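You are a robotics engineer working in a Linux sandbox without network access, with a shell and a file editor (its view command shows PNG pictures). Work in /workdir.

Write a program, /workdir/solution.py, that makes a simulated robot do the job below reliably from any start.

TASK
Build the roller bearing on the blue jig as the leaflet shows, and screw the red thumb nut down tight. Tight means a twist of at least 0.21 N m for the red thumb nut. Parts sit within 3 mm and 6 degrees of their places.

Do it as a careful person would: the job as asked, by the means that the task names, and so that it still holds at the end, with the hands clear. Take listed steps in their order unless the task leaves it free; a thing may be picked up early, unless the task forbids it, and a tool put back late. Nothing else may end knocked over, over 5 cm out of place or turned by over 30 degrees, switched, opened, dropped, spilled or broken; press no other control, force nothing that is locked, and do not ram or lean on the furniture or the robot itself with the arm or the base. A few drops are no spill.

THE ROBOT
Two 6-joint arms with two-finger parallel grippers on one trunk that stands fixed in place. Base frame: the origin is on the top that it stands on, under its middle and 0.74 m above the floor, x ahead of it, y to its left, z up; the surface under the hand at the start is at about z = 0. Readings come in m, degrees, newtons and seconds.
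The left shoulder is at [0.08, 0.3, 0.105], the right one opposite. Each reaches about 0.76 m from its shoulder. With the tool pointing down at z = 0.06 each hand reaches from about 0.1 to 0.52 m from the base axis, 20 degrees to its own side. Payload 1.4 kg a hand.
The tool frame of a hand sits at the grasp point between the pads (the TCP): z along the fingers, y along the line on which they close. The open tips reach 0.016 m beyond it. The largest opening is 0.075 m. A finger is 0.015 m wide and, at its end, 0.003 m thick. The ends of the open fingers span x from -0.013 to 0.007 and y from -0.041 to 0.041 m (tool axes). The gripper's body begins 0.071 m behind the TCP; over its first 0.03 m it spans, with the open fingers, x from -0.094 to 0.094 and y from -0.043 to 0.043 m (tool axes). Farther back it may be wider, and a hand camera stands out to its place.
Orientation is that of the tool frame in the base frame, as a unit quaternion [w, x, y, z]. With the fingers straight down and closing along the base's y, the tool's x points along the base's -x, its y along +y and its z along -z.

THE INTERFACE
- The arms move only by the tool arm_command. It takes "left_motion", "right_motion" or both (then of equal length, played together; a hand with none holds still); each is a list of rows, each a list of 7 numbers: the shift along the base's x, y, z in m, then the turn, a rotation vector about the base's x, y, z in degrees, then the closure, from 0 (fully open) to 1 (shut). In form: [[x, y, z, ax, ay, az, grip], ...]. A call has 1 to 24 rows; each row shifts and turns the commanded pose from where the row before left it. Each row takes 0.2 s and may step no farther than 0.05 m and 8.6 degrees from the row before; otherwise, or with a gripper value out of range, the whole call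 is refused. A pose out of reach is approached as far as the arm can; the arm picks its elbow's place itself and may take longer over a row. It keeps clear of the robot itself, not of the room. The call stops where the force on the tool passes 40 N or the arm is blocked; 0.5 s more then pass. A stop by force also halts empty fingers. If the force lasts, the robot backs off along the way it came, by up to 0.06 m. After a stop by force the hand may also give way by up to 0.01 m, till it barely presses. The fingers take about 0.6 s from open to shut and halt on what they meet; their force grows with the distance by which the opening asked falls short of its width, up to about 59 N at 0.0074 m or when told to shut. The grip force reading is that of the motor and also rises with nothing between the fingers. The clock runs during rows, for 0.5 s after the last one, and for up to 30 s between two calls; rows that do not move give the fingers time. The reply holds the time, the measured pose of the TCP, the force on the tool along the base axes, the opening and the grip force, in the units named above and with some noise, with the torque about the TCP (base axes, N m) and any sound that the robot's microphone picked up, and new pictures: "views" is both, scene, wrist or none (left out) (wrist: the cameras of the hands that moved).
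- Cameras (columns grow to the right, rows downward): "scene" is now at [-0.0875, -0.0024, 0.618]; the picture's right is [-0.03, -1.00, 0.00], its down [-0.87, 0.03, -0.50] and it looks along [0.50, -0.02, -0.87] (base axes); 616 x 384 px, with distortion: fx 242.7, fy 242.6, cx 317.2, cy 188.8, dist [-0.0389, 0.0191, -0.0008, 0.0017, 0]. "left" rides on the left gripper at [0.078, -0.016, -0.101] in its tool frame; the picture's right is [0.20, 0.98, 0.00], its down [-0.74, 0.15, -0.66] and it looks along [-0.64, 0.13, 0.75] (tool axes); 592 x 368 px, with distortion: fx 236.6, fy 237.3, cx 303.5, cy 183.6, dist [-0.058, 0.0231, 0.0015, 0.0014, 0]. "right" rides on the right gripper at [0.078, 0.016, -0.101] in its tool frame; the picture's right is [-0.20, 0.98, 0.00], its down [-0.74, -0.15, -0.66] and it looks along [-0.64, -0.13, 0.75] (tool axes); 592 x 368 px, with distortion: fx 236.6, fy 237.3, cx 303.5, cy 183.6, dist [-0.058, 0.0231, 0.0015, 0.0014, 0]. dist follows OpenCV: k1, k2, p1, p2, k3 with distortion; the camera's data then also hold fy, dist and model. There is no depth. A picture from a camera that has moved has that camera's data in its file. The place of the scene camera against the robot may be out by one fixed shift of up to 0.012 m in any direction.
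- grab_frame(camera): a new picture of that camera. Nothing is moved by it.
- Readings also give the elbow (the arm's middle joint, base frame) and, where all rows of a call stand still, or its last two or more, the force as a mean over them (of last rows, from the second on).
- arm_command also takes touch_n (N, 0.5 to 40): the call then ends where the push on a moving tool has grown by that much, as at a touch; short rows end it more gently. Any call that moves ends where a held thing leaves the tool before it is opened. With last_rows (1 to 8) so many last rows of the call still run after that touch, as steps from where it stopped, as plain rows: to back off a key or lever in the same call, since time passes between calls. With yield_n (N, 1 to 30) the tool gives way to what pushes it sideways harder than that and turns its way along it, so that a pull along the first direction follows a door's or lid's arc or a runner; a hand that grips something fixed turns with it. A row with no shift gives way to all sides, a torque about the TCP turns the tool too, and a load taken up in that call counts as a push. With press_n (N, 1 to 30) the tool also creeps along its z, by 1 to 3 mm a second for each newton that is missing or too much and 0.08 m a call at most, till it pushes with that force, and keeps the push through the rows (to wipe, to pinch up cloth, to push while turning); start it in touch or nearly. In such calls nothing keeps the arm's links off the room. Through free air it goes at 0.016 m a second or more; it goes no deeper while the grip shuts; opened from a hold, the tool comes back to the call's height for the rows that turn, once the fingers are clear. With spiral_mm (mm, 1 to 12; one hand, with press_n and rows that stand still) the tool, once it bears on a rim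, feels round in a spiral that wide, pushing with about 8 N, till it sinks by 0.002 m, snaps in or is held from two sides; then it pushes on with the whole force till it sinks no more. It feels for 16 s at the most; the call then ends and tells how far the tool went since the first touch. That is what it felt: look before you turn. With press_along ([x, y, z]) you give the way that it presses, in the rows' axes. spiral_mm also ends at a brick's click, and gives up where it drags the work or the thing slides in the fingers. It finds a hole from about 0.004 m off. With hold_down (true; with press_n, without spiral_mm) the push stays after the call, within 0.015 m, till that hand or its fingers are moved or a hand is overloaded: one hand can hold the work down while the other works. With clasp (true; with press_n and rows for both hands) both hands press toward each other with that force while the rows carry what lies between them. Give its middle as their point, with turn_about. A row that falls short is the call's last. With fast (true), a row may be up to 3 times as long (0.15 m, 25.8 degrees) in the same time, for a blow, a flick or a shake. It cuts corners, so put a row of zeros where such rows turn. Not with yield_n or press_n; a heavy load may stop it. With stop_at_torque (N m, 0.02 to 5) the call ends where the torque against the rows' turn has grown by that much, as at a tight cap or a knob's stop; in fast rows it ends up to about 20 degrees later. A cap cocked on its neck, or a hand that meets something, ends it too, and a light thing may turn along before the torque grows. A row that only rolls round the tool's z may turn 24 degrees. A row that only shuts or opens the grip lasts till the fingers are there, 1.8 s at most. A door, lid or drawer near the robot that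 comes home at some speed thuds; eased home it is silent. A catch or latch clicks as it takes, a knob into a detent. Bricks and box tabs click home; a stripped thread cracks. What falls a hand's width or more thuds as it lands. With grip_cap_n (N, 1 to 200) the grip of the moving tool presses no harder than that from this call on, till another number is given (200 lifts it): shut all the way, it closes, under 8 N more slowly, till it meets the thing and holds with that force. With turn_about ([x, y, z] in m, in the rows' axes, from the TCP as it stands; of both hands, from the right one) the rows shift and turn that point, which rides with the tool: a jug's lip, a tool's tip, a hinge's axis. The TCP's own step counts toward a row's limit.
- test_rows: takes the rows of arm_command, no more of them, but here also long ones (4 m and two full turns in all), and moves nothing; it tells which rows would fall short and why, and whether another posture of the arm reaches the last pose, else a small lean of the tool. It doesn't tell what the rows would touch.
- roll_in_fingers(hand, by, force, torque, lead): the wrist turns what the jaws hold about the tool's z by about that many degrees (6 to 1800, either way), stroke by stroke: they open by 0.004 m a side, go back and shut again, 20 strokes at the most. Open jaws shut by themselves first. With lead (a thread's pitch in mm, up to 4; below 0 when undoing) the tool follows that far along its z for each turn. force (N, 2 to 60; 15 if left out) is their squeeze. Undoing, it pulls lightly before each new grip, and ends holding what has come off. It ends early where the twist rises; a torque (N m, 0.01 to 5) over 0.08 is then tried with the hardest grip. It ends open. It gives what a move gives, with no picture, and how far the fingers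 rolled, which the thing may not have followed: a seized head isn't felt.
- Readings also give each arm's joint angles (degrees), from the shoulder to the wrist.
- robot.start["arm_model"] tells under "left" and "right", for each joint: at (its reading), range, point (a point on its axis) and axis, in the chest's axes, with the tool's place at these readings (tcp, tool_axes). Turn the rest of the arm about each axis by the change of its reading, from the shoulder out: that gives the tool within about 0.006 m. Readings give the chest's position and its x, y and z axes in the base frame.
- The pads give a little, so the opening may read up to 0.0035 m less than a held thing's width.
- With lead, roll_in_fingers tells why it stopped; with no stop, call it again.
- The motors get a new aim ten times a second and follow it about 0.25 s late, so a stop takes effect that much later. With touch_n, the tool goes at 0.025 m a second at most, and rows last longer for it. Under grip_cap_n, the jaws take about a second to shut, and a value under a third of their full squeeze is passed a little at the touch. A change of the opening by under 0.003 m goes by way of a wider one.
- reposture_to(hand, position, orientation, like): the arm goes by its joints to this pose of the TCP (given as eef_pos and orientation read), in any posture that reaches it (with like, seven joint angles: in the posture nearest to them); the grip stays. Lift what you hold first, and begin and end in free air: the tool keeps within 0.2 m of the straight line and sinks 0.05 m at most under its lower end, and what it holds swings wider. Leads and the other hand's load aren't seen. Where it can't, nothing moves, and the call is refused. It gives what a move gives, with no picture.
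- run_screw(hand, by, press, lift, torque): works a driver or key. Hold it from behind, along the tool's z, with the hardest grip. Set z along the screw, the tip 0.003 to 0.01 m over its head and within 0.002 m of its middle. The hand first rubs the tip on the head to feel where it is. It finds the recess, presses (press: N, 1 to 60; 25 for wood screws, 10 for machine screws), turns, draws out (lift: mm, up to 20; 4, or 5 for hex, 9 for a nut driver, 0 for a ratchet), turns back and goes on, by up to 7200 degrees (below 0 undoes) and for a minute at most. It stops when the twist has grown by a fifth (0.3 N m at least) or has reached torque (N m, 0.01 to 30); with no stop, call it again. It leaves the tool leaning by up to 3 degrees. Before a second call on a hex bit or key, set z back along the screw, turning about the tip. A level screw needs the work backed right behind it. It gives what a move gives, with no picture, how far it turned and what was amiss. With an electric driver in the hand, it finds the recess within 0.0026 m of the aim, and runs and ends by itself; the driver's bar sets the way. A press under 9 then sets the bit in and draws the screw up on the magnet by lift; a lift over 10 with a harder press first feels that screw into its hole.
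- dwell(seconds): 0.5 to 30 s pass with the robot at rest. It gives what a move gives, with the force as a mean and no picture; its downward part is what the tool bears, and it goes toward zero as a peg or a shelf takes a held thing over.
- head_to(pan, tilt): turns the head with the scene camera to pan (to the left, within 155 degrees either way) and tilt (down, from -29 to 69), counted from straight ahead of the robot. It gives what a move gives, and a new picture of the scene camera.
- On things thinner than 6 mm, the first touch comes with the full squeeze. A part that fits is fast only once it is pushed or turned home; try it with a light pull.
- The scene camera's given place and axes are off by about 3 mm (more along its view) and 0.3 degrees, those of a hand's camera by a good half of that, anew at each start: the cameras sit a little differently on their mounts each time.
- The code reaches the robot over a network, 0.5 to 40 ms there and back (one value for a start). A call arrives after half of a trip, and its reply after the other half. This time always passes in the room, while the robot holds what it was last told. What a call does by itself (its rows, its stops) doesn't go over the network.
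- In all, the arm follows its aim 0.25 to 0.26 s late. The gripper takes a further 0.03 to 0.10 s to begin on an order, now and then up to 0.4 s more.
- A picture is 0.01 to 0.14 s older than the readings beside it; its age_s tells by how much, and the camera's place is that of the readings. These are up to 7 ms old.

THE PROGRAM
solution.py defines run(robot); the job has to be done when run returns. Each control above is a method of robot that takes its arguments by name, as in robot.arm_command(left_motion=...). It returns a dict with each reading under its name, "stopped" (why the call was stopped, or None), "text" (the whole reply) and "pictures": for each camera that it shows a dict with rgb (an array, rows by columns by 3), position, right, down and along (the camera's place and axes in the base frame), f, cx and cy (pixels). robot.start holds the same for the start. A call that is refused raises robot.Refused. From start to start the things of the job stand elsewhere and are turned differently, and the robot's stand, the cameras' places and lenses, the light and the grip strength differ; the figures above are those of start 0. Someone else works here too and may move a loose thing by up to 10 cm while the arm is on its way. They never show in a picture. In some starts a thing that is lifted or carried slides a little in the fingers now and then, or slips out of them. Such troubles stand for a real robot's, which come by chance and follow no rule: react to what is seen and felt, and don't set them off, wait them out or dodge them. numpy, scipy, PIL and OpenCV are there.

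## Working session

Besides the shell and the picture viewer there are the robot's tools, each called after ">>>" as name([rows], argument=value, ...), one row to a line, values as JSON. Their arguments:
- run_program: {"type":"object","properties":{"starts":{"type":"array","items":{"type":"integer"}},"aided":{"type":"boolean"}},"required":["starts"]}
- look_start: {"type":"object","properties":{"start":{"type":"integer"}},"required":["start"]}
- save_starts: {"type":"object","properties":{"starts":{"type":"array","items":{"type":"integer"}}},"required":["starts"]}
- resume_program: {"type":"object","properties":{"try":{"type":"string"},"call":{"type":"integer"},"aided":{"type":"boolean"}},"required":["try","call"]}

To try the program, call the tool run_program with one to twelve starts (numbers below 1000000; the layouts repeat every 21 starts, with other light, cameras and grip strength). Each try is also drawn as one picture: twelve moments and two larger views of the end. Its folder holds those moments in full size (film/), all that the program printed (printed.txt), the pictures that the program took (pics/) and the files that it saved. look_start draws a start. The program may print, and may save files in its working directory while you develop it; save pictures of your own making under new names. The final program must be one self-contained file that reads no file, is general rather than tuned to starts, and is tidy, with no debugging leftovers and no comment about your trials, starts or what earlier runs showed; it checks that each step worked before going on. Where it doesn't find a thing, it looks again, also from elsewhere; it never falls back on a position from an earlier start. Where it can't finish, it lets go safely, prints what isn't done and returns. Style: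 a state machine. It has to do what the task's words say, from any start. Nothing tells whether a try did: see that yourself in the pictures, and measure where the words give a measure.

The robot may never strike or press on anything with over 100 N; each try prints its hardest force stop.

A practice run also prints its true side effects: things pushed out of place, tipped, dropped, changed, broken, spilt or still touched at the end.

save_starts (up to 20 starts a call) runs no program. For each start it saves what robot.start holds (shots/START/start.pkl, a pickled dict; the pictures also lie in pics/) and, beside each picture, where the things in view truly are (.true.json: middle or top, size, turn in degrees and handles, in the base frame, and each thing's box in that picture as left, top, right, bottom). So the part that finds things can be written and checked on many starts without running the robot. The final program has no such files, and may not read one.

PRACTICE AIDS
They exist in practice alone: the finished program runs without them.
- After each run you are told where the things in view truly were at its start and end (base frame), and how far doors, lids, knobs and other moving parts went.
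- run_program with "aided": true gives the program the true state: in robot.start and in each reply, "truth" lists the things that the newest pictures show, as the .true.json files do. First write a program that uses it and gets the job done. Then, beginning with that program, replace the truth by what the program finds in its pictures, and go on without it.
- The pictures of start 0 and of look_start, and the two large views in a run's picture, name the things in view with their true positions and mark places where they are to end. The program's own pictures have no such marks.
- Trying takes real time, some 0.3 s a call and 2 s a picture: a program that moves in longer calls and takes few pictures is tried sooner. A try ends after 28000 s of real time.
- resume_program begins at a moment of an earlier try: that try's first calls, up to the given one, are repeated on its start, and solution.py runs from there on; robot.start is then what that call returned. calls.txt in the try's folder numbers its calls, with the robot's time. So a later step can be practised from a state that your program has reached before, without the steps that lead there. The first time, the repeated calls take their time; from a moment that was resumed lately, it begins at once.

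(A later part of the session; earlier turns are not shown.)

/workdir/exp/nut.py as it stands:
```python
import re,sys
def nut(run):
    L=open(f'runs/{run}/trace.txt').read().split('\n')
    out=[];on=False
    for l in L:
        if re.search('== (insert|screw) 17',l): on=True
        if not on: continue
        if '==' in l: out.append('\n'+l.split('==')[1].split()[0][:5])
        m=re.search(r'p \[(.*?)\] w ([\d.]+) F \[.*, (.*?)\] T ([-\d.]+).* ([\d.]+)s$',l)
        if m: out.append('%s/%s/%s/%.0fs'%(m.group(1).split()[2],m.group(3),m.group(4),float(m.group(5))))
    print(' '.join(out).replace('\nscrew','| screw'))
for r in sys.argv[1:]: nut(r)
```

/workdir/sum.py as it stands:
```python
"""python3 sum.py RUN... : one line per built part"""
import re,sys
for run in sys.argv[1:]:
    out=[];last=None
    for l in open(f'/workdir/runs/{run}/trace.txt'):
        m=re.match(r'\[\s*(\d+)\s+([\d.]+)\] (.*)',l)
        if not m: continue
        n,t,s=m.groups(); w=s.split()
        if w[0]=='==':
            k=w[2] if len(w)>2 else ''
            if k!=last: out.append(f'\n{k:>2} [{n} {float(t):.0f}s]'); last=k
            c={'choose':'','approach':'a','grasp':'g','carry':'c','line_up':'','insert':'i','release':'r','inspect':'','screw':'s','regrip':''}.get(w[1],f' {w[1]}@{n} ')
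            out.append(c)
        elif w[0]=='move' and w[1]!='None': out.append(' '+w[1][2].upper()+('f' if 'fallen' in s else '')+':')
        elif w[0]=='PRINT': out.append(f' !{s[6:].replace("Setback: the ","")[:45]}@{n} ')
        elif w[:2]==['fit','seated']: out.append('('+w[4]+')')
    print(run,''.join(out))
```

```bash
cd /workdir; python3 sum.py 034_start110 034_start111 034_start112 034_start115 | cut -c1-200; for r in 110 111 115; do python3 exp/nut.py 034_start$r | tail -3; done
```

```text
034_start110 
   [0 0s] begin@0 
 0 [0 0s] survey@0  L:agcir(0.87)
 1 [29 96s] L:a L:agciir(0.96)
 2 [59 156s] L:agcir(0.95)
 3 [75 189s] L:agcir(1.00)
 4 [90 220s] L:agc !left arm stopped: stopped in row 20 (left han@97  recover@97 (0.00) press@99  L:agcir(0.71)
 5 [118 283s] L:agcir(0.92)
 6 [133 313s] L:agcir(1.00)
 7 [145 340s] L:agciir(1.00)
 8 [169 385s] L:agcir(0.79)
 9 [181 415s] L:agcir(1.00)
10 [196 449s] L:a L:agcir(0.96)
11 [214 489s] L:agcir(0.96)
12 [225 517s] R:agcir(0.92)
13 [259 606s] R:ag set_down@270  L:agcir(1.00)
14 [286 672s] L:agc !left arm stopped: stopped in row 9 (left hand@295  recover@295  L:agcir(0.97)
15 [309 719s] search@309  survey@309  search@313  search@314  search@315  search@316  L:agcir(0.94)
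16 [327 776s] R:ag set_down@339  L:agcir(0.95)
17 [362 851s] L:agcissssssssssr(0.65) press@448 
18 [454 1099s] finish@454  !The bearing is built and the thumb nut is tig@455 
034_start111 
   [0 0s] begin@0 
 0 [0 0s] survey@0  L:agcir(0.88)
 1 [24 88s] L:agcir(0.95)
 2 [47 131s] L:agcir(1.00)
 3 [58 156s] L:agcir(0.88)
 4 [71 184s] L:agcir(0.62) press@85 
 5 [88 225s] L:agcir(1.00)
 6 [105 257s] L:agcir(1.00)
 7 [113 277s] L:agcir(1.00)
 8 [129 309s] L:agcir(0.88)
 9 [138 334s] L:agcir(1.00)
10 [148 362s] R:ag set_down@160  R:ag set_down@169  R:ag set_down@175  R:ag set_down@189  L:agcir(1.00)
11 [208 537s] L:agcir(0.96)
12 [220 565s] L:agcir(0.96)
13 [229 589s] L:agcir(1.00)
14 [236 609s] L:agcir(0.98)
15 [254 643s] L:agcir(0.95)
16 [266 671s] R:ag set_down@277  L:agcir(0.97)
17 [292 734s] L:agcissssssssssr(0.77)
18 [382 974s] finish@382  !The bearing is built and the thumb nut is tig@383 
034_start112 
   [0 0s] begin@0 
 0 [0 0s] survey@0  L:a search@14  survey@14  L:a search@20  search@21  search@22  search@23  search@24  search@25  search@26  search@27  search@28  search@29  search@30  search@31  search@32  search@
 1 [194 775s] L:ag !fingers did not get down beside the cage@204  recover@204  L:agcir(0.91)
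 2 [237 855s] L:agcir(1.00)
 3 [261 896s] L:agcir(0.83)
 4 [287 940s] L:agcir(0.67) press@310 
 5 [313 994s] L:agcir(0.96)
 6 [334 1031s] L:agcir(0.88) press@344 
 7 [347 1067s] L:agcir(1.00)
 8 [358 1093s] R:ag set_down@369  R:ag set_down@382  R:ag set_down@393  R:ag set_down@408  R:ag set_down@420  R:ag set_down@431  L:agcir(1.00)
 9 [447 1318s] L:agci
034_start115 
   [0 0s] begin@0 
 0 [0 0s] survey@0  L:agcir(0.88)
 1 [38 105s] L:agcir(0.95)
 2 [58 145s] L:agcir(0.95)
 3 [67 168s] L:agcir(1.00)
 4 [84 201s] L:agcir(0.75)
 5 [98 231s] L:agcir(1.00)
 6 [109 259s] L:agcir(1.00)
 7 [125 290s] L:agcir(0.96)
 8 [144 325s] L:agcir(0.75)
 9 [158 354s] L:a L:agcir(1.00) press@176 
10 [179 408s] L:agcir(0.91)
11 [195 445s] R:a R:ag set_down@215  R:ag set_down@229  R:a R:ag set_down@240  L:agciir(0.96)
12 [262 624s] L:agcir(1.00)
13 [278 657s] L:agcir(0.96)
14 [295 690s] L:agciiiii !outer ring did not go in@333  recover@333  set_down@333  L:agcir(0.89) press@353 
15 [359 818s] L:agcir(0.96)
16 [375 850s] L:agcir(0.95)
17 [392 882s] L:agcissssssssssr(0.70) press@475 
18 [481 1123s] finish@481  !The bearing is built and the thumb nut is tig@482 
press 112.6/0.1/-0.03/3s 98.5/11.1/-0.01/6s 114.9/-1.2/0.0/3s 116.8/-0.2/-0.06/2s 98.7/10.2/-0.02/5s 114.2/0.0/-0.02/3s 
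choos 
finis 153.1/1.7/0.01/4s
inspe 
choos 
finis 149.2/1.4/-0.01/4s
press 112.2/-1.5/-0.04/3s 99./10.5/-0.02/6s 118.5/-1.1/-0.03/3s 116.2/1.1/0.0/3s 99.2/11.2/0.01/5s 114.8/-0.2/0.04/3s 
choos 
finis 157./-1.0/0.04/3s
```

View /workdir/runs/034_start112/film.png

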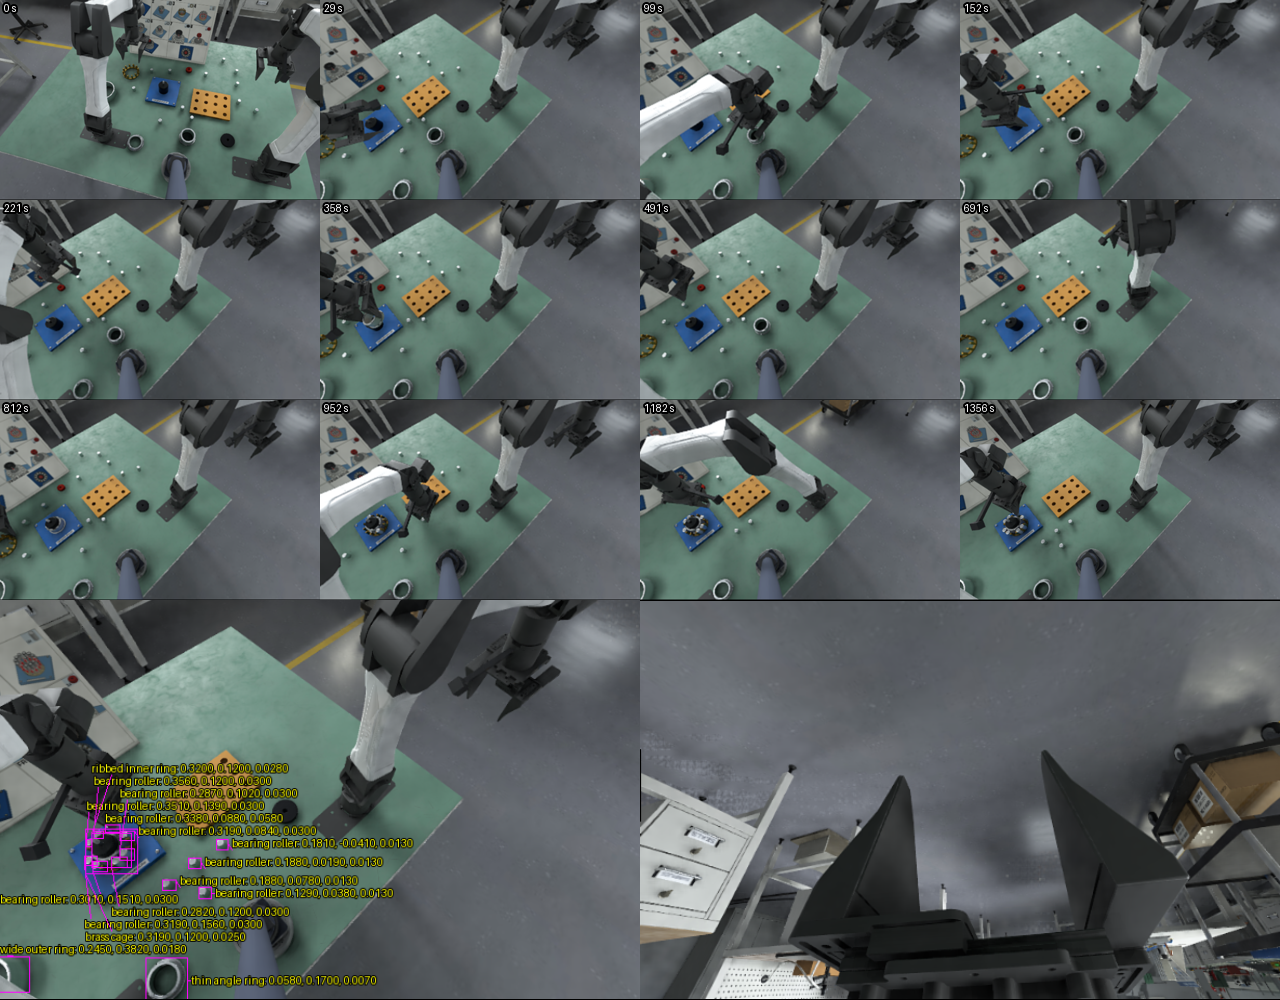

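```bash
cd /workdir && python3 sum.py 034_start112 | sed -n 3p | fold -w 200; sed -n '1,/^\[ 22 /p' runs/034_start112/trace.txt | grep -v "look bias\|miss \[\|check_mount" | cut -c1-330 | head -90
```

```text
 0 [0 0s] survey@0  L:a search@14  survey@14  L:a search@20  search@21  search@22  search@23  search@24  search@25  search@26  search@27  search@28  search@29  search@30  search@31  search@32  search@
33  search@34  search@35  search@36  search@37  search@38  search@39  search@40  search@50  L:agciiiii !inner ring did not go in@83  recover@83  set_down@83  L:ag !fingers missed the inner ring@97  re
cover@97  L:ag !fingers missed the inner ring@109  recover@109  search@110  search@113  search@114  search@115  search@116  search@117  search@118  search@119  search@122  search@125  search@126  sear
ch@127  search@128  search@129  search@131  search@132  survey@132  L:agc !left arm stopped: stopped in row 10 (left han@149  recover@149  search@151  search@152  search@153  search@154  search@155  s
earch@157  search@158  search@159  search@160  search@161  search@162  search@163  search@164  search@165  search@166  search@167  search@168  search@169  search@170  search@171  search@174  L:agcir(0
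.94)
[  0    0.0] == begin 
[  0    0.0] == survey 0
[  1    8.0]     reposture_to left 0 p [398.3 293.4 103.6] w 74.9 F [0.1, 0.0, -0.7] T 0.03 5.2s
[  2   11.4]     arm_command left 14 p [  7.3 574.3 149.7] w 74.9 F [-0.8, 1.4, 1.0] T 0.01 3.3s
[  3   12.2]     reposture_to right 0 p [ 397.3 -293.3  122.6] w 74.8 F [-0.3, -0.5, 0.2] T 0.02 0.7s
[  4   15.7]     arm_command right 14 p [   6.8 -574.6  150.5] w 74.8 F [0.8, -3.2, 1.3] T -0.01 2.6s
[  5   16.9]     head_to {'pan': 0, 'tilt': 62}
[  6   18.4]     head_to {'pan': 45, 'tilt': 62}
[  7   20.5]     head_to {'pan': -45, 'tilt': 62}
[  7   20.5]       fit sight tray_shape sup 1.00 n 264 d [-3.6  -0.53  5.35] [-0.18 -0.35 -0.03]
[  7   20.5]       fit sight jig_shape sup 0.94 n 147 d [-2.55 -2.49  4.22] [-0.18  0.41 -0.07]
[  8   29.2]     arm_command left 22 p [256.2  70.1 136.2] w 74.9 F [1.3, -0.3, 0.9] T 0.04 7.3s
[  8   29.2]       fit sight tray_shape sup 0.21 n 20 d [19.66 -9.28  0.55] [-2.53 -4.68  1.17]
[  8   29.2]       fit sight jig_shape sup 0.58 n 81 d [ 14.81 -12.34 -10.06] [-2.58 -5.08 -0.59]
[  9   31.9]     arm_command left 9 p [ 218.5 -117.3  135.8] w 74.9 F [-0.7, 0.8, -0.6] T 0.05 3.2s
[  9   31.9]       fit sight tray_shape sup 0.68 n 134 d [-21.17   6.33  22.71] [-7.96 -1.52 -0.41]
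[  9   31.9]       fit sight jig_shape sup 1.00 n 9 d [ -0.02 -24.8  -14.01] [ 0.51  0.03 -0.06]
[ 10   36.4]     arm_command left 17 p [211.7 -31.3 111.2] w 74.9 F [-0.3, 0.3, 0.2] T 0.03 5.3s
[ 10   36.4]       fit sight tray_shape sup 0.57 n 126 d [-30.76   4.56  10.36] [-7.99  0.41  0.06]
[ 10   36.4]       fit sight jig_shape sup 0.17 n 18 d [-21.72 -26.45  -4.5 ] [-3.72  3.23  1.99]
[ 11   39.7]     arm_command left 11 p [344.5  19.4 102.1] w 74.9 F [-2.0, 2.1, -2.0] T 0.02 5.1s
[ 11   39.7]       fit sight tray_shape sup 0.29 n 67 d [-18.39  34.17   7.29] [ 3.75 -1.14 -0.96]
[ 11   39.7]       fit sight jig_shape sup 0.73 n 51 d [-16.   -44.33 -27.34] [-11.34  -1.3   -1.07]
[ 12   42.7]     arm_command left 10 p [318.  236.2 118.2] w 74.9 F [0.7, -0.9, 1.1] T 0.01 4.0s
[ 12   42.7]       fit sight tray_shape sup 0.50 n 26 d [15.25  4.03  5.24] [ 8.51 -7.53  4.39]
[ 12   42.7]       fit sight jig_shape sup 0.31 n 36 d [-3.34 -6.02  2.19] [ -2.44 -10.13  -0.2 ]
[ 13   45.4]     arm_command left 9 p [386.4 247.7  92.5] w 74.9 F [-1.9, -0.4, -0.7] T 0.06 5.2s
[ 13   45.4]       fit sight tray_shape sup 0.72 n 125 d [-1.33 36.31 16.72] [-4.16 -6.07  1.07]
[ 13   45.4]       fit sight jig_shape sup 0.95 n 106 d [ -5.91 -15.14   3.45] [-4.09 -4.93 -0.92]
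[ 13   45.4]       fit sight tray_shape sup 0.41 n 109 d [ 0.54 -2.09  0.53] [ 0.01  0.04 -0.27]
[ 13   45.4]       fit sight jig_shape sup 0.56 n 88 d [11.92 -3.55  4.49] [ 0.59  1.27 -0.06]
[ 13   45.4]       fit sight tray_shape sup 0.33 n 86 d [-4.01 -0.21  0.01] [-1.01  0.41 -0.22]
[ 13   45.4]       fit sight jig_shape sup 0.63 n 99 d [11.12  0.1   7.11] [-0.11  1.73  0.18]
[ 13   45.4]       fit sight tray_shape sup 0.18 n 48 d [-4.51  0.83 -2.33] [ 0.04 -0.5   0.38]
[ 13   45.4]       fit sight jig_shape sup 0.06 n 10 d [4.24 3.04 3.89] [ 0.17 -0.04 -0.56]
[ 13   45.4] == choose 0 [('out', 231, 391), ('cla', 139, -181), ('ang', 46, 167), ('inn', 114, -25), ('cag', 385, 319), ('rol', 199, -23), ('rol', 428, -210), ('rol', 328, -216), ('rol', 454, -57), ('rol', 237, 23), ('rol', 286, 262), ('rol', 510, -207), ('rol', 577, -140), ('rol', 297, -290), ('rol', 155, 101), ('rol', 433, 12
[ 13   45.4]    move ('left', 'inner ring', array([114.47, -24.69,   0.  ]), 'pitch 0', 'cost 0.00', 'q', array([-80.33,  20.96,  -1.6 ,  65.09,  -2.51,  -3.74]), 'direct', True) cpu 0.5
[ 13   45.4] == approach 0
[ 14   63.7]     arm_command left 14 p [104.7 -41.4  83.5] w 74.9 F [-0.5, 1.8, -1.3] T -0.02 12.7s
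[ 14   63.7]       fit sight tray_shape sup 0.27 n 33 d [1.41 1.6  3.35] [-1.7  -1.91  2.1 ]
[ 14   63.7]       fit sight jig_shape sup 0.32 n 12 d [-1.15 -0.24 -1.06] [-1.29 -0.14  1.31]
[ 14   63.7] == choose 0
[ 14   63.7]    move None cpu 0.4
[ 14   63.7] == search 0
[ 14   63.7] == survey 0
[ 15   72.3]     arm_command left 24 p [  4.6 573.3 148.5] w 74.9 F [-0.7, 1.7, 2.5] T 0.03 7.7s
[ 16   73.9]     head_to {'pan': 0, 'tilt': 62}
[ 17   75.5]     head_to {'pan': 45, 'tilt': 62}
[ 18   77.6]     head_to {'pan': -45, 'tilt': 62}
[ 18   77.6]       fit sight tray_shape sup 0.29 n 77 d [-6.68 -4.22  0.89] [-0.52 -0.62  0.09]
[ 18   77.6]       fit sight jig_shape sup 0.55 n 86 d [11.38 -4.75  6.26] [1.31 1.14 0.01]
[ 18   77.6]       fit sight tray_shape sup 0.34 n 91 d [-1.35  0.07  1.04] [-0.54  0.06 -0.23]
[ 18   77.6]       fit sight jig_shape sup 0.62 n 97 d [10.21 -0.11  8.27] [-0.2   1.52  0.04]
[ 18   77.6]       fit sight tray_shape sup 0.21 n 55 d [-4.46  1.91 -2.35] [-0.04 -0.63  0.05]
[ 18   77.6]       fit sight jig_shape sup 0.08 n 13 d [5.03 4.67 5.11] [ 0.14 -0.26 -0.68]
[ 18   77.6] == choose 0 [('out', 231, 391), ('ang', 46, 167), ('cla', 139, -181), ('inn', 115, -24), ('cag', 384, 319), ('thu', 468, 22), ('rol', 199, -24), ('rol', 428, -210), ('rol', 328, -217), ('rol', 454, -57), ('rol', 237, 23), ('rol', 287, 262), ('rol', 510, -207), ('rol', 578, -140), ('rol', 297, -290), ('rol', 155, 101
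[ 18   77.6]    move ('left', 'inner ring', array([114.7, -24.5,   0. ]), 'pitch 0', 'cost 0.00', 'q', array([-80.3 ,  20.92,  -1.55,  65.08,  -2.51,  -3.7 ]), 'direct', True) cpu 0.4
[ 18   77.6] == approach 0
[ 19   98.7]     arm_command left 24 p [100.5 -41.2  82.4] w 74.9 F [-0.5, -0.2, 0.2] T -0.03 12.6s
[ 20   99.8]     arm_command left 3 p [100.8 -40.8  82.2] w 74.9 F [-0.6, 1.6, 0.2] T 0.06 2.7s
[ 20   99.8]       fit sight tray_shape sup 0.20 n 25 d [2.68 1.77 3.63] [-1.44 -1.99  1.91]
[ 20   99.8]       fit sight jig_shape sup 0.34 n 13 d [-0.38 -0.03 -0.36] [-1.48 -0.06  1.65]
[ 20   99.8] == choose 0
[ 20   99.8]    move None cpu 0.4
[ 20   99.8] == search 0
[ 21  104.4]     arm_command left 6 p [146.   54.1  94.5] w 74.9 F [-0.1, -0.1, 0.4] T 0.04 4.3s
[ 21  104.4]       fit sight tray_shape sup 0.41 n 45 d [ 5.75  2.51 -4.14] [-0.98  0.45  1.69]
[ 21  104.4]       fit sight jig_shape sup 0.31 n 36 d [ 0.47  0.09 -1.44] [-2.42  0.57  0.93]
[ 21  104.4] == choose 0
[ 21  104.4]    move None cpu 0.4
[ 21  104.4] == search 0
[ 22  111.2]     arm_command left 10 p [167.2   8.4  96.5] w 74.9 F [-0.7, 1.3, -0.9] T -0.05 6.2s
```

```bash
cd /workdir && cat src/c_fit.py src/i_calib.py
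```

```text
# --------------------------------------------------------------------------
# Fitting outlines to pictures
# --------------------------------------------------------------------------


class Outline:
    """Edge points of a body, the way along the edge and out of it at each, and a
    cue: the colour weights by which the inside should exceed the outside, or
    zeros if any change of colour will do."""

    def __init__(self, points, along, out, cue):
        self.points = np.asarray(points, float).reshape(-1, 3)
        self.along, self.out, self.cue = (np.broadcast_to(a, self.points.shape) for a in (along, out, cue))

    def fields(self):
        return self.points, self.along, self.out, self.cue

    def __add__(self, other):
        return joined([self, other])

    def __getitem__(self, keep):
        return Outline(*(a[keep] for a in self.fields()))

    def __len__(self):
        return len(self.points)

    def cued(self, cue):
        return Outline(self.points, self.along, self.out, cue)

    def moved(self, pose):
        return Outline(pose.to_world(self.points), self.along @ pose.R.T, self.out @ pose.R.T, self.cue)


def joined(outlines):
    return Outline(*(np.vstack(parts) for parts in zip(*(outline.fields() for outline in outlines))))


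def circle_edge(radius, z, cue, count, bore=False, start=0.0, span=2 * np.pi):
    a = start + (np.arange(count) + 0.5) * span / count
    out = np.c_[np.cos(a), np.sin(a), 0 * a]
    return Outline(out * radius + UP * z, np.cross(UP, out), -out if bore else out, cue)


def line_edge(a, b, out, cue, count):
    a, b = np.array(a, float), np.array(b, float)
    return Outline(a + np.outer((np.arange(count) + 0.5) / count, b - a), unit(b - a), np.array(out, float), cue)


def behind(points, eye, tube, margin=0.0):
    """Which points a tube (bore, radius, foot, top) about the z axis hides from the eye."""
    bore, radius, foot, top = tube
    d = eye - points
    dz = np.where(np.abs(d[:, 2]) < 1e-9, 1e-9, d[:, 2])
    ends = np.sort(np.c_[foot - margin - points[:, 2], top + margin - points[:, 2]] / dz[:, None], axis=1).clip(0, 1)
    nearest = -(points[:, :2] * d[:, :2]).sum(1) / ((d[:, :2] ** 2).sum(1) + 1e-12)
    steps = np.c_[ends, np.clip(nearest, ends[:, 0], ends[:, 1])]
    r = np.linalg.norm(points[:, None, :2] + steps[..., None] * d[:, None, :2], axis=2)
    return (ends[:, 1] > ends[:, 0]) & (r[:, 2] < radius + margin) & (r.max(1) > bore - margin)


def in_picture(view, edges):
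    """Pixels and outward normals of edges that are given in the base frame."""
    pixels = view.project(edges.points)
    along = unit(view.project(edges.points + 1e-4 * edges.along) - pixels)
    normal = np.c_[along[:, 1], -along[:, 0]]
    out = view.project(edges.points + 1e-4 * edges.out) - pixels
    return pixels, normal * np.where((normal * out).sum(1) < 0, -1, 1)[:, None]


def contrast(step, cue):
    return np.where(cue.any(-1), (step * cue).sum(-1), 0.6 * np.linalg.norm(step, axis=-1))


def edge_steps(view, pixels, normal, cue, reach):
    """Where along each normal the cued colour step lies, and how strong it is."""
    pitch = 0.25
    along = np.arange(-reach - 1, reach + 1.01, pitch)
    colour = view.sample(pixels[:, None] + normal[:, None] * along[None, :, None], True)
    step, along = contrast(colour[:, :-6] - colour[:, 6:], cue[:, None]), along[3:-3]
    peak = (step[:, 1:-1] >= step[:, :-2]) & (step[:, 1:-1] > step[:, 2:])
    k = (np.where(peak, step[:, 1:-1], 0) * (1 - 0.4 * (along[1:-1] / reach) ** 2)).argmax(1) + 1
    rows = np.arange(len(k))
    a, b, c = step[rows, k - 1], step[rows, k], step[rows, k + 1]
    shift = np.clip((a - c) / np.minimum(2 * (a - 2 * b + c), -1e-9), -1, 1)
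    return along[k] + pitch * shift, np.where(peak[rows, k - 1], b, 0)


FAINT_STEP, CLEAR_STEP = 0.025, 0.10


def match_scores(view, edges, shifts, gap=1.2):
    """How well edges in the base frame match the picture after each of the shifts."""
    normal = in_picture(view, edges)[1] * gap
    pixels = view.project(edges.points[None] + shifts[:, None])
    step = contrast(view.sample(pixels - normal) - view.sample(pixels + normal), edges.cue)
    seen = view.shows(pixels)
    return (np.tanh(step / CLEAR_STEP) * seen).sum(1) / np.maximum(seen.sum(1), 0.5 * len(edges))


def grid_shifts(radius, pitch, a=(1.0, 0, 0), b=(0, 1.0, 0)):
    steps = np.arange(-np.ceil(radius / pitch), np.ceil(radius / pitch) + 1) * pitch
    i, j = (g.ravel() for g in np.meshgrid(steps, steps))
    keep = np.hypot(i, j) <= radius + 0.5 * pitch
    return np.outer(i[keep], a) + np.outer(j[keep], b)


class Fit:
    """A body's pose as one picture shows it; support is the share of its visible
    edges that were found, information the weight of the twist about pivot."""

    def __init__(self, pose, support=0.0, count=0, information=None, edges=None):
        self.pose, self.support, self.count, self.information, self.edges = pose, support, count, information, edges


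def fit_outline(view, shape, pose, spread, search=0.0, prior=None, pivot=None, covers=(), reaches=(3, 2, 1.5, 1.5), slack=0.0):
    """Fit shape (eye -> Outline, in the body's frame) to a view, starting at pose.

    spread holds the doubt about the prior pose (shift, then turn about pivot, in
    the base frame, or a matrix whose columns are the doubtful twists); search
    is how far to look sideways first; covers are (pose, tube) that hide edges;
    slack is how far an edge may seem to lie from its place, as a chamfer does.
    """
    prior = prior or pose
    pivot = Pose(prior.p if pivot is None else pivot)
    spread = np.diag(spread) if np.ndim(spread) == 1 else spread

    def edges_at(body):
        edges = shape(body.to_local(view.pose.p)).moved(body)
        for frame, tube in covers:
            edges = edges[~behind(frame.to_local(edges.points), frame.to_local(view.pose.p), tube, 1.5 * MM)]
        return edges

    def body_at(twist):
        return pivot.nudged(twist) @ pivot.inv() @ prior

    edges = edges_at(pose)
    if len(edges) < 6:
        return Fit(pose)
    if search:
        pixel = np.linalg.norm(edges.points.mean(0) - view.pose.p) / view.focal[0]
        shifts = grid_shifts(search, max(pixel, search / 25))
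        scores = match_scores(view, edges[::1 + len(edges) // 150], shifts)
        pose = pose.shifted(shifts[np.argmax(scores - 0.1 * (shifts ** 2).sum(1) / search ** 2)])
    x = np.linalg.lstsq(spread, pivot.twist_to(pose @ prior.inv() @ pivot), rcond=1e-6)[0]
    for reach in reaches:
        body = body_at(spread @ x)
        edges = edges_at(body)
        if len(edges) >= 6:
            pixels, normal = in_picture(view, edges)
            seen = view.shows(pixels)
            edges, pixels, normal = edges[seen], pixels[seen], normal[seen]
        if len(edges) < 6:
            return Fit(pose)
        offset, strength = edge_steps(view, pixels, normal, edges.cue, reach)
        trust = np.clip((strength - FAINT_STEP) / (CLEAR_STEP - FAINT_STEP), 0, 1)
        lever = edges.points - (pivot.p + (spread @ x)[:3])
        pull = np.stack([((view.project(edges.points + 1e-5 * e) - pixels) * normal).sum(1) / 1e-5 for e in np.eye(3)], 1)
        slope = np.c_[pull, np.cross(lever, pull)]
        jacobian, step = slope @ spread, np.zeros(len(x))
        noise = 0.25 * np.sqrt(max(1.0, len(edges) / 30))
        for width in (reach, reach / 2, 0.5, 0.4):
            weight = trust / (1 + ((offset - jacobian @ step) / width) ** 2) / noise ** 2
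            step = np.linalg.solve(jacobian.T @ (weight[:, None] * jacobian) + np.eye(len(x)),
                                   jacobian.T @ (weight * offset) - x)
        x = x + step
    found = (strength > FAINT_STEP) & (np.abs(offset - jacobian @ step) < np.maximum(0.8, slack * np.linalg.norm(pull, axis=1)))
    return Fit(body_at(spread @ x), float(found.mean()), int(found.sum()),
               slope.T @ (weight[:, None] * slope), edges)


# --------------------------------------------------------------------------
# Where the hands and cameras truly are
# --------------------------------------------------------------------------


def frame_twists(frame, point):
    """How a frame's shifts along and turns about its axes (columns) shift a point that rides on it, and turn it."""
    return np.block([[frame.R, np.cross(frame.R.T, point - frame.p).T], [np.zeros((3, 3)), frame.R]])


class Eye:
    """The errors of an arm and its camera, as numbers that Calibration fits.

    They are: each joint's zero, its play and its sag under torque, the shift and
    turn of the camera on the hand, and the shift and tilt of the arm's foot.
    """

    DOUBT = np.r_[np.array([1.5, 1.5, 1.5, 2, 2, 2.5]) * DEG, np.array([0.05, 0.05, 0.05, 0.05, 0.05, 0.05]) * DEG,
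                  np.array([0, 0.1, 0.2, 0.5, 0.5, 0.5]) * DEG, [0.3 * MM] * 3, [0.25 * DEG] * 3, [1.5 * MM] * 3, [0.7 * DEG] * 2]
    SCATTER = np.array([0.05, 0.05, 0.05, 0.05, 0.05, 0.05]) * DEG

    def __init__(self, hand, mount):
        self.hand, self.first_mount = hand, mount
        self.x = np.zeros(len(self.DOUBT))

    @property
    def mount(self):
        return Pose(self.x[18:21], rot_vec(self.x[21:24])) @ self.first_mount

    @property
    def foot(self):
        base = Pose(arm_base(self.hand))
        return base.nudged(np.r_[self.x[24:], 0.0]) @ base.inv()

    def joint_errors(self, q, side, load):
        return self.x[:6] - (PLAY + self.x[6:12]) * side + self.x[12:18] * weight_torques(self.hand, q, load)

    def tool(self, q, side=0, load=NO_LOAD):
        return self.foot @ forward(self.hand, q + self.joint_errors(q, side, load))

    def posture(self, tool, side=0, load=NO_LOAD):
        """The motors' angles that put the tool truly at a pose; None if it is too far."""
        q = inverse(self.hand, self.foot.inv() @ tool)
        return None if q is None else q - self.joint_errors(q, side, load)

    def camera(self, state):
        return self.tool(*state) @ self.mount

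    def slopes(self, state, point):
        """The twists about a point, riding with the camera, of the errors and of the scatter."""
        q, side, load = state
        tool = self.tool(*state)
        joints = joint_twists(self.hand, q + self.joint_errors(*state), point)
        return (np.hstack([joints, -joints * side, joints * weight_torques(self.hand, q, load), frame_twists(tool, point),
                           frame_twists(Pose(arm_base(self.hand)), point)[:, :5]]), joints * self.SCATTER)


class HeadEye:
    """The shift and turn of the head camera from where it is said to be."""

    DOUBT = np.array([7 * MM] * 3 + [0.3 * DEG] * 3)

    def __init__(self):
        self.x = np.zeros(6)

    def camera(self, told):
        return told.nudged(self.x)

    def slopes(self, told, point):
        twists = frame_twists(Pose(told.p), point)
        return twists, twists * np.repeat([1 * MM, 0.1 * DEG], 3)


class Mark:
    """A plate on the bench that the cameras are checked against."""

    DOUBT = np.array([0.05, 0.05, 0.2])
    TWISTS = np.eye(6)[:, [0, 1, 5]]

    def __init__(self, pose, shape):
        self.first, self.shape, self.x = pose, shape, np.zeros(3)

    @property
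    def pose(self):
        return self.first.nudged(self.TWISTS @ self.x)


class Calibration:
    """Fits the eyes' errors and the marks' places to all sightings of the marks."""

    def __init__(self, unknowns):
        ends = np.cumsum([len(item.x) for item in unknowns])
        self.spans = [(item, slice(end - len(item.x), end)) for item, end in zip(unknowns, ends)]
        self.scale = np.concatenate([item.DOUBT for item in unknowns]) + 1e-9
        self.sightings, self.terms = [], []

    def term(self, eye, state, mark, seen, doubt):
        """What a sighting adds to the normal equations, around the present values."""
        camera, span = eye.camera(state), dict(self.spans)
        miss = (camera @ seen).twist_to(mark.pose)
        slope = np.zeros((6, len(self.scale)))
        slope[:, span[eye]], scatter = eye.slopes(state, camera.to_world(seen.p))
        slope[:, span[mark]] = -Mark.TWISTS
        turn = np.kron(np.eye(2), camera.R)
        weight = np.linalg.inv(turn @ doubt @ turn.T + scatter @ scatter.T)
        settled = len(self.terms) == len(self.sightings) or sum(s[0] is eye for s in self.sightings) > 8
        weight /= np.sqrt(1 + settled * miss @ weight @ miss / 25)
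        wanted = miss + slope @ np.concatenate([item.x for item, _ in self.spans])
        slope *= self.scale
        return np.c_[slope.T @ weight @ slope, slope.T @ weight @ wanted]

    def add(self, eye, state, mark, view, fit):
        """Take in a sighting; returns the likeliest pose of the camera at that moment."""
        turn = np.kron(np.eye(2), view.pose.R)
        doubt = np.linalg.inv(turn.T @ fit.information @ turn + np.eye(6))
        self.sightings.append((eye, state, mark, view.pose.inv() @ fit.pose, doubt))
        self.terms.append(self.term(*self.sightings[-1]))
        self.solve()
        camera = eye.camera(state)
        seen = camera @ view.pose.inv() @ fit.pose
        scatter = eye.slopes(state, seen.p)[1]
        scatter = 4 * scatter @ scatter.T
        miss = scatter @ np.linalg.solve(scatter + turn @ doubt @ turn.T, seen.twist_to(mark.pose))
        return Pose(seen.p).nudged(miss) @ Pose(-seen.p) @ camera

    def solve(self):
        total = np.sum(self.terms, axis=0)
        x = np.linalg.solve(total[:, :-1] + np.eye(len(total)), total[:, -1]) * self.scale
        for item, span in self.spans:
            item.x = x[span]

    def refine(self, rounds=2):
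        for _ in range(rounds if self.sightings else 0):
            self.terms = [self.term(*sighting) for sighting in self.sightings]
            self.solve()
```

```bash
cd /workdir && cat src/e_survey.py src/b_view.py; sed -n 1,110p src/d_shapes.py
```

```text
# --------------------------------------------------------------------------
# Finding things on the bench
# --------------------------------------------------------------------------


def ramp(x, low, high):
    return np.clip((x - low) / (high - low), 0, 1)


class Plan:
    """A view laid flat on the level z, with soft maps of what colour each cell is."""

    def __init__(self, view, z, middle=(0.4, 0.0), half=(0.52, 0.78), cell=2 * MM):
        self.z, self.cell = z, cell
        self.corner = np.array(middle[:2]) - half
        x, y = (self.corner[k] + cell * np.arange(int(2 * half[k] / cell) + 1) for k in (0, 1))
        self.points = np.stack(np.broadcast_arrays(x[:, None], y[None, :], z), -1)
        pixels = view.project(self.points)
        self.seen = view.shows(pixels) & (view.pose.to_local(self.points)[..., 2] > 0.03)
        self.rgb = view.sample(pixels)
        r, g, b = np.moveaxis(np.log(self.rgb + 0.03), -1, 0)
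        self.light = self.rgb.mean(2)
        self.green, self.blue, self.warm, self.red = g - (r + b) / 2, b - g, r - b, r - g

    def bench(self):
        return ramp(self.green, 0.03, 0.12) * ramp(self.warm, 0.3, 0.12) * ramp(self.blue, 0.05, -0.05)

    def kernel(self, inside, reach):
        """A mean over the cells for which inside(x, y) holds."""
        t = np.arange(-int(reach / self.cell) - 1, int(reach / self.cell) + 2) * self.cell
        mask = inside(t[:, None], t[None, :]).astype(np.float32)
        return mask / mask.sum()

    def ring(self, bore, radius):
        return self.kernel(lambda x, y: (np.hypot(x, y) >= bore) & (np.hypot(x, y) <= radius), radius)

    def total(self, layer, kernel):
        return cv2.filter2D((layer * self.seen).astype(np.float32), -1, kernel, borderType=cv2.BORDER_CONSTANT)

    def mean(self, layer, kernel, least=0.5):
        """The mean of layer under the kernel, pulled to zero where too little of it is seen."""
        return self.total(layer, kernel) / np.maximum(self.total(1, kernel), least)

    def peaks(self, score, least, apart, most):
        size = 2 * int(apart / self.cell) + 1
        i, j = np.nonzero((score >= least) & (score == ndimage.maximum_filter(score, size)))
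        order = np.argsort(-score[i, j])[:most]
        return [(self.points[a, b] * [1, 1, 0], float(score[a, b])) for a, b in zip(i[order], j[order])]


ON_BENCH = np.array([10 * MM, 10 * MM, 0.1 * MM, 0.001, 0.001, 0.1])


def find_slab(view, shape, layer_of, radius, turn):
    """The best pose of a coloured plate whose outline repeats after turn."""
    plan = Plan(view, PLATE_TOP, cell=4 * MM)
    layer = layer_of(plan)
    score = plan.mean(layer, plan.ring(0.02, radius)) * (0.3 + plan.mean(plan.bench(), plan.ring(1.5 * radius, 1.8 * radius)))
    best = None
    for place, _ in plan.peaks(score, 0.2, 0.06, 3):
        shifts, tries = grid_shifts(0.024, 2 * MM), []
        for yaw in np.arange(0, turn, 3 * DEG):
            pose = Pose(place, rot_z(yaw))
            scores = match_scores(view, shape(pose.to_local(view.pose.p))[::2].moved(pose), shifts)
            tries.append((scores.max(), yaw, shifts[scores.argmax()]))
        _, yaw, shift = max(tries, key=lambda t: t[0])
        fit = fit_outline(view, shape, Pose(place + shift, rot_z(yaw)), ON_BENCH, reaches=(2, 1.5, 1.5))
        if fit.support > 0.6 and (best is None or fit.count > best.count):
            best = fit
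    return best and upright(best.pose)


def upright(pose, z=0.0):
    return Pose([pose.p[0], pose.p[1], z], rot_z(pose.yaw))


def find_jig(view):
    return find_slab(view, jig_shape, lambda p: ramp(p.blue, 0.0, 0.2) * ramp(p.warm, -0.1, -0.3), 0.066, np.pi / 2)


def find_tray(view):
    return find_slab(view, tray_shape, lambda p: ramp(p.warm, 0.3, 0.6) * ramp(p.red, 0.0, 0.15), 0.066, np.pi)


def find_leaflet(view, jig):
    """The leaflet's pose: its foot is a long border between bench and paper that faces the jig."""
    plan = Plan(view, 0.0, cell=6 * MM)
    bench = plan.bench()
    paper = ramp(plan.green, 0.12, 0.05) * ramp(plan.light, 0.4, 0.55)
    best = (0.0, None)
    for yaw in np.arange(-120, 120, 3) * DEG:
        def band(near, far, inner, outer):
            def inside(x, y):
                ahead, aside = x * np.cos(yaw) + y * np.sin(yaw), np.abs(y * np.cos(yaw) - x * np.sin(yaw))
                return (ahead >= near) & (ahead <= far) & (aside >= inner) & (aside <= outer)
            return plan.kernel(inside, outer + 0.02)
        score = (plan.mean(paper, band(0.003, 0.03, 0, LEAFLET_HALF)) * plan.mean(bench, band(-0.03, -0.003, 0, LEAFLET_HALF))
                 * (1 - 0.5 * plan.mean(paper, band(0.003, 0.03, LEAFLET_HALF + 0.01, LEAFLET_HALF + 0.05), 0.1)))
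        offset = plan.points - jig.p
        score *= (offset @ heading(yaw) > 0.08) & (np.linalg.norm(offset, axis=2) < 0.4)
        if score.max() > best[0]:
            best = (score.max(), Pose(plan.points[np.unravel_index(score.argmax(), score.shape)], rot_z(yaw)))
    if best[0] < 0.3:
        return None
    return upright(fit_outline(view, leaflet_shape, best[1], ON_BENCH * [2, 2, 1, 1, 1, 1], search=0.03).pose)


# --------------------------------------------------------------------------
# Pictures
# --------------------------------------------------------------------------

BENCH_GREEN = np.array([0.50, 0.66, 0.555])


class View:
    """A picture with its camera; colours are balanced on the green bench."""

    def __init__(self, picture, pose=None):
        self.focal = np.array([picture["f"], picture.get("fy", picture["f"])])
        self.middle = np.array([picture["cx"], picture["cy"]])
        self.dist = np.array(picture.get("dist", np.zeros(5)), float)
        axes = np.array([picture["right"], picture["down"], picture["along"]]).T
        self.told = Pose(picture["position"], Rotation.from_matrix(axes).as_matrix())
        self.pose = pose or self.told
        self.raw = np.asarray(picture["rgb"], np.float32) / 255
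        self.height, self.width = self.raw.shape[:2]
        self.hidden = np.zeros((self.height, self.width), np.uint8)
        self.rgb = self.raw

    def bench_colour(self):
        """The commonest greenish colour where the picture shows the bench's plane."""
        v, u = np.mgrid[2:self.height:4, 2:self.width:4].reshape(2, -1)
        rays = self.rays(np.c_[u, v])
        colours = self.raw[v, u][(rays[:, 2] < -0.5 * np.linalg.norm(rays, axis=1))] + 0.01
        ratio = np.log(colours[:, 1:2] / colours[:, ::2])
        green = (ratio.sum(1) > 0.2) & (ratio.min(1) > -0.02) & (ratio.max(1) < 0.7)
        green &= (colours[:, 1] > 0.2) & (colours[:, 1] < 0.97)
        return np.median(colours[green], axis=0) if green.sum() > 200 else None

    def balance(self, bench):
        self.rgb = self.raw * (BENCH_GREEN / bench).astype(np.float32)
        return self

    def project(self, points, pose=None):
        c = (pose or self.pose).to_local(points)
        depth = np.maximum(c[..., 2], 1e-3)
        x, y = c[..., 0] / depth, c[..., 1] / depth
        k1, k2, p1, p2, k3 = self.dist
        r = np.minimum(x * x + y * y, 4.0)
        g = 1 + r * (k1 + r * (k2 + r * k3))
        return np.stack([x * g + 2 * p1 * x * y + p2 * (r + 2 * x * x),
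                         y * g + 2 * p2 * x * y + p1 * (r + 2 * y * y)], -1) * self.focal + self.middle

    def rays(self, pixels):
        seen = (np.asarray(pixels, float) - self.middle) / self.focal
        true = cv2.undistortPoints(seen.reshape(-1, 1, 2), np.eye(3), self.dist).reshape(-1, 2)
        return np.c_[true, np.ones(len(true))] @ self.pose.R.T

    def on_plane(self, pixels, z):
        rays = self.rays(pixels)
        return self.pose.p + rays * ((z - self.pose.p[2]) / np.minimum(rays[:, 2], -1e-6))[:, None]

    def shows(self, pixels, margin=2):
        """Which pixels lie in the picture and are not covered by the robot."""
        u, v = pixels[..., 0], pixels[..., 1]
        inside = (u >= margin) & (u < self.width - 1 - margin) & (v >= margin) & (v < self.height - 1 - margin)
        u, v = np.where(inside, u + 0.5, 0).astype(int), np.where(inside, v + 0.5, 0).astype(int)
        return inside & (self.hidden[v, u] == 0)

    def sample(self, pixels, smooth=False):
        """The colours at pixels, an array of rows by columns by 2."""
        return cv2.remap(self.rgb, pixels.astype(np.float32), None,
                         cv2.INTER_CUBIC if smooth else cv2.INTER_LINEAR, borderMode=cv2.BORDER_REPLICATE)

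    def hide(self, corners, margin=2):
        """Mark the convex body with these corners as covering the picture."""
        corners = corners[self.pose.to_local(corners)[:, 2] > 0.01]
        if len(corners) >= 3:
            hull = cv2.convexHull(np.clip(self.project(corners), -3000, 3000).round().astype(np.int32))
            cv2.fillConvexPoly(self.hidden, hull, 1)
            cv2.polylines(self.hidden, [hull], True, 1, 2 * margin + 1)


# --------------------------------------------------------------------------
# What the things look like.  Each frame has its origin in the middle of the
# thing's foot; a tube is (bore, radius, foot, top).
# --------------------------------------------------------------------------

STEEL = np.array([1.0, -0.9, 0.5])
DARK = np.array([-0.3, -0.4, -0.3])
BLACK = np.array([0.5, -1.4, 0.5])
BLUE = np.array([-0.1, -0.9, 1.0])
BRASS = np.array([0.8, 0.1, -0.9])
ORANGE = np.array([0.9, -0.3, -0.6])
RED = np.array([0.6, -0.6, 0.0])
BRIGHT = np.array([0.5, -0.2, 0.6])
ANY = np.zeros(3)
PAPER = np.array([0.8, -0.5, 0.3])

PLATE_HALF, PLATE_TOP = 70 * MM, 12 * MM
POST = (0.0, 21.9 * MM, PLATE_TOP, 56.5 * MM)
STUD = (0.0, 4 * MM, POST[3], 81 * MM)
TRAY_HALF, TRAY_PITCH, TRAY_HOLE = np.array([64.4, 85.6]) * MM, 42 * MM, 7.7 * MM
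LEAFLET_HALF, LEAFLET_SLANT, LEAFLET_LEAN, LEAFLET_DEPTH = 0.217, 0.31, 30 * DEG, 0.19
POCKETS = 12
POCKET_STEP = 2 * np.pi / POCKETS
PITCH_RADIUS, POCKET_RADIUS = 36.75 * MM, 8.4 * MM
CAGE_BASE = (33.2 * MM, 41.5 * MM, 0.0, 5 * MM)
CAGE_TOP = 26 * MM


def unhidden(edges, eye, tubes):
    for tube in tubes:
        edges = edges[~behind(edges.points, eye, tube, -0.5 * MM)]
    return edges


def near_half(radius, z, cue, count, eye, far=False, bore=False, span=0.85):
    """The arc of a circle that is turned toward the eye, or the rest of it."""
    half = np.arccos(min(radius / max(np.hypot(eye[0], eye[1]), 1e-6), 1.0))
    half = (np.pi - half if far else half) * span
    return circle_edge(radius, z, cue, count, bore, np.arctan2(eye[1], eye[0]) + far * np.pi - half, 2 * half)


def flanks(radius, foot, top, cue, count, eye):
    """The two lines along which a cylinder's side turns away from the eye."""
    half = np.arccos(min(radius / max(np.hypot(eye[0], eye[1]), 1e-6), 1.0))
    a, b = (heading(np.arctan2(eye[1], eye[0]) + s * half) for s in (-1, 1))
    return (line_edge(a * radius + UP * foot, a * radius + UP * top, a, cue, count)
            + line_edge(b * radius + UP * foot, b * radius + UP * top, b, cue, count))


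def slab_shape(half, cue, eye):
    edges = []
    for k in range(4):
        out, side = heading(k * np.pi / 2), heading((k + 1) * np.pi / 2) * (half[1 - k % 2] - 5 * MM)
        near = eye @ out > half[k % 2]
        middle = out * (half[k % 2] - 0.4 * MM) + UP * 0.9 * MM if near else out * half[k % 2] + UP * (PLATE_TOP - 0.5 * MM)
        edges.append(line_edge(middle - side, middle + side, out, cue, 30))
    return joined(edges)


def plate_shape(eye):
    return unhidden(slab_shape([PLATE_HALF] * 2, BLUE, eye), eye, [(0.0, POST[1] + 3 * MM, 0.0, POST[3] + 3 * MM)])


def jig_shape(eye):
    post = (near_half(POST[1] - 0.4 * MM, POST[3] - 1.6 * MM, DARK, 24, eye, far=True)
            + flanks(POST[1], POST[2] + 8 * MM, POST[3] - 3 * MM, DARK, 8, eye))
    return plate_shape(eye) + post[~behind(post.points, eye, STUD, 1.5 * MM)]


def tray_shape(eye):
    hole = circle_edge(TRAY_HOLE, PLATE_TOP, np.array([0.7, 0.3, 0.0]), 12, bore=True)
    holes = [hole.moved(Pose(np.array([i, j, 0]) * TRAY_PITCH)) for i in (-1, 0, 1) for j in (-1.5, -0.5, 0.5, 1.5)]
    return joined(holes + [slab_shape(TRAY_HALF, ORANGE, eye)])


def leaflet_corners():
    rise = np.array([np.sin(LEAFLET_LEAN), 0, np.cos(LEAFLET_LEAN)]) * LEAFLET_SLANT
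    left, right = np.array([0, LEAFLET_HALF, 0]), np.array([0, -LEAFLET_HALF, 0])
    return np.array([left, right, right + rise, left + rise, left + [LEAFLET_DEPTH, 0, 0], right + [LEAFLET_DEPTH, 0, 0]])


def leaflet_shape(eye):
    left, right, top_right, top_left = leaflet_corners()[:4]
    return (line_edge(left, right, (-1, 0, 0), PAPER, 40)
            + line_edge(right, (right + top_right) / 2, (0, -1, 0), PAPER, 12)
            + line_edge(left, (left + top_left) / 2, (0, 1, 0), PAPER, 12))


def finger_shape(opening):
    edges = []
    for s in (1, -1):
        def at(x, y, z):
            return np.array([x * MM, s * (opening / 2 + y * MM), z * MM])
        edges += [line_edge(at(-8.8, 0, 12), at(-24.5, 0, -8), (0, -s, 0), DARK, 14),
                  line_edge(at(6.33, 3.36, 10), at(6.33, 6.55, -8), (0, s, 0), DARK, 14),
                  line_edge(at(5.58, 0.8, 16), at(5.58, 1.8, 16), UP, DARK, 3)]
    return joined(edges)


FINGER_SECTIONS = np.array([(16.5, -3, 6, 2.5), (11, -10, 6.5, 3.3), (-12, -28, 7, 7), (-52, -52, 9, 24), (-71, -62, 9, 24)]) * MM


def finger_blocks(opening):
    """The corners of the convex pieces of both fingers, in the tool's frame."""
    return [np.array([(x, s * (opening / 2 + y), z) for z, x0, x1, thick in FINGER_SECTIONS[k:k + 2]
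                      for x in (x0, x1) for y in (0, thick)])
            for s in (1, -1) for k in range(len(FINGER_SECTIONS) - 1)]
```

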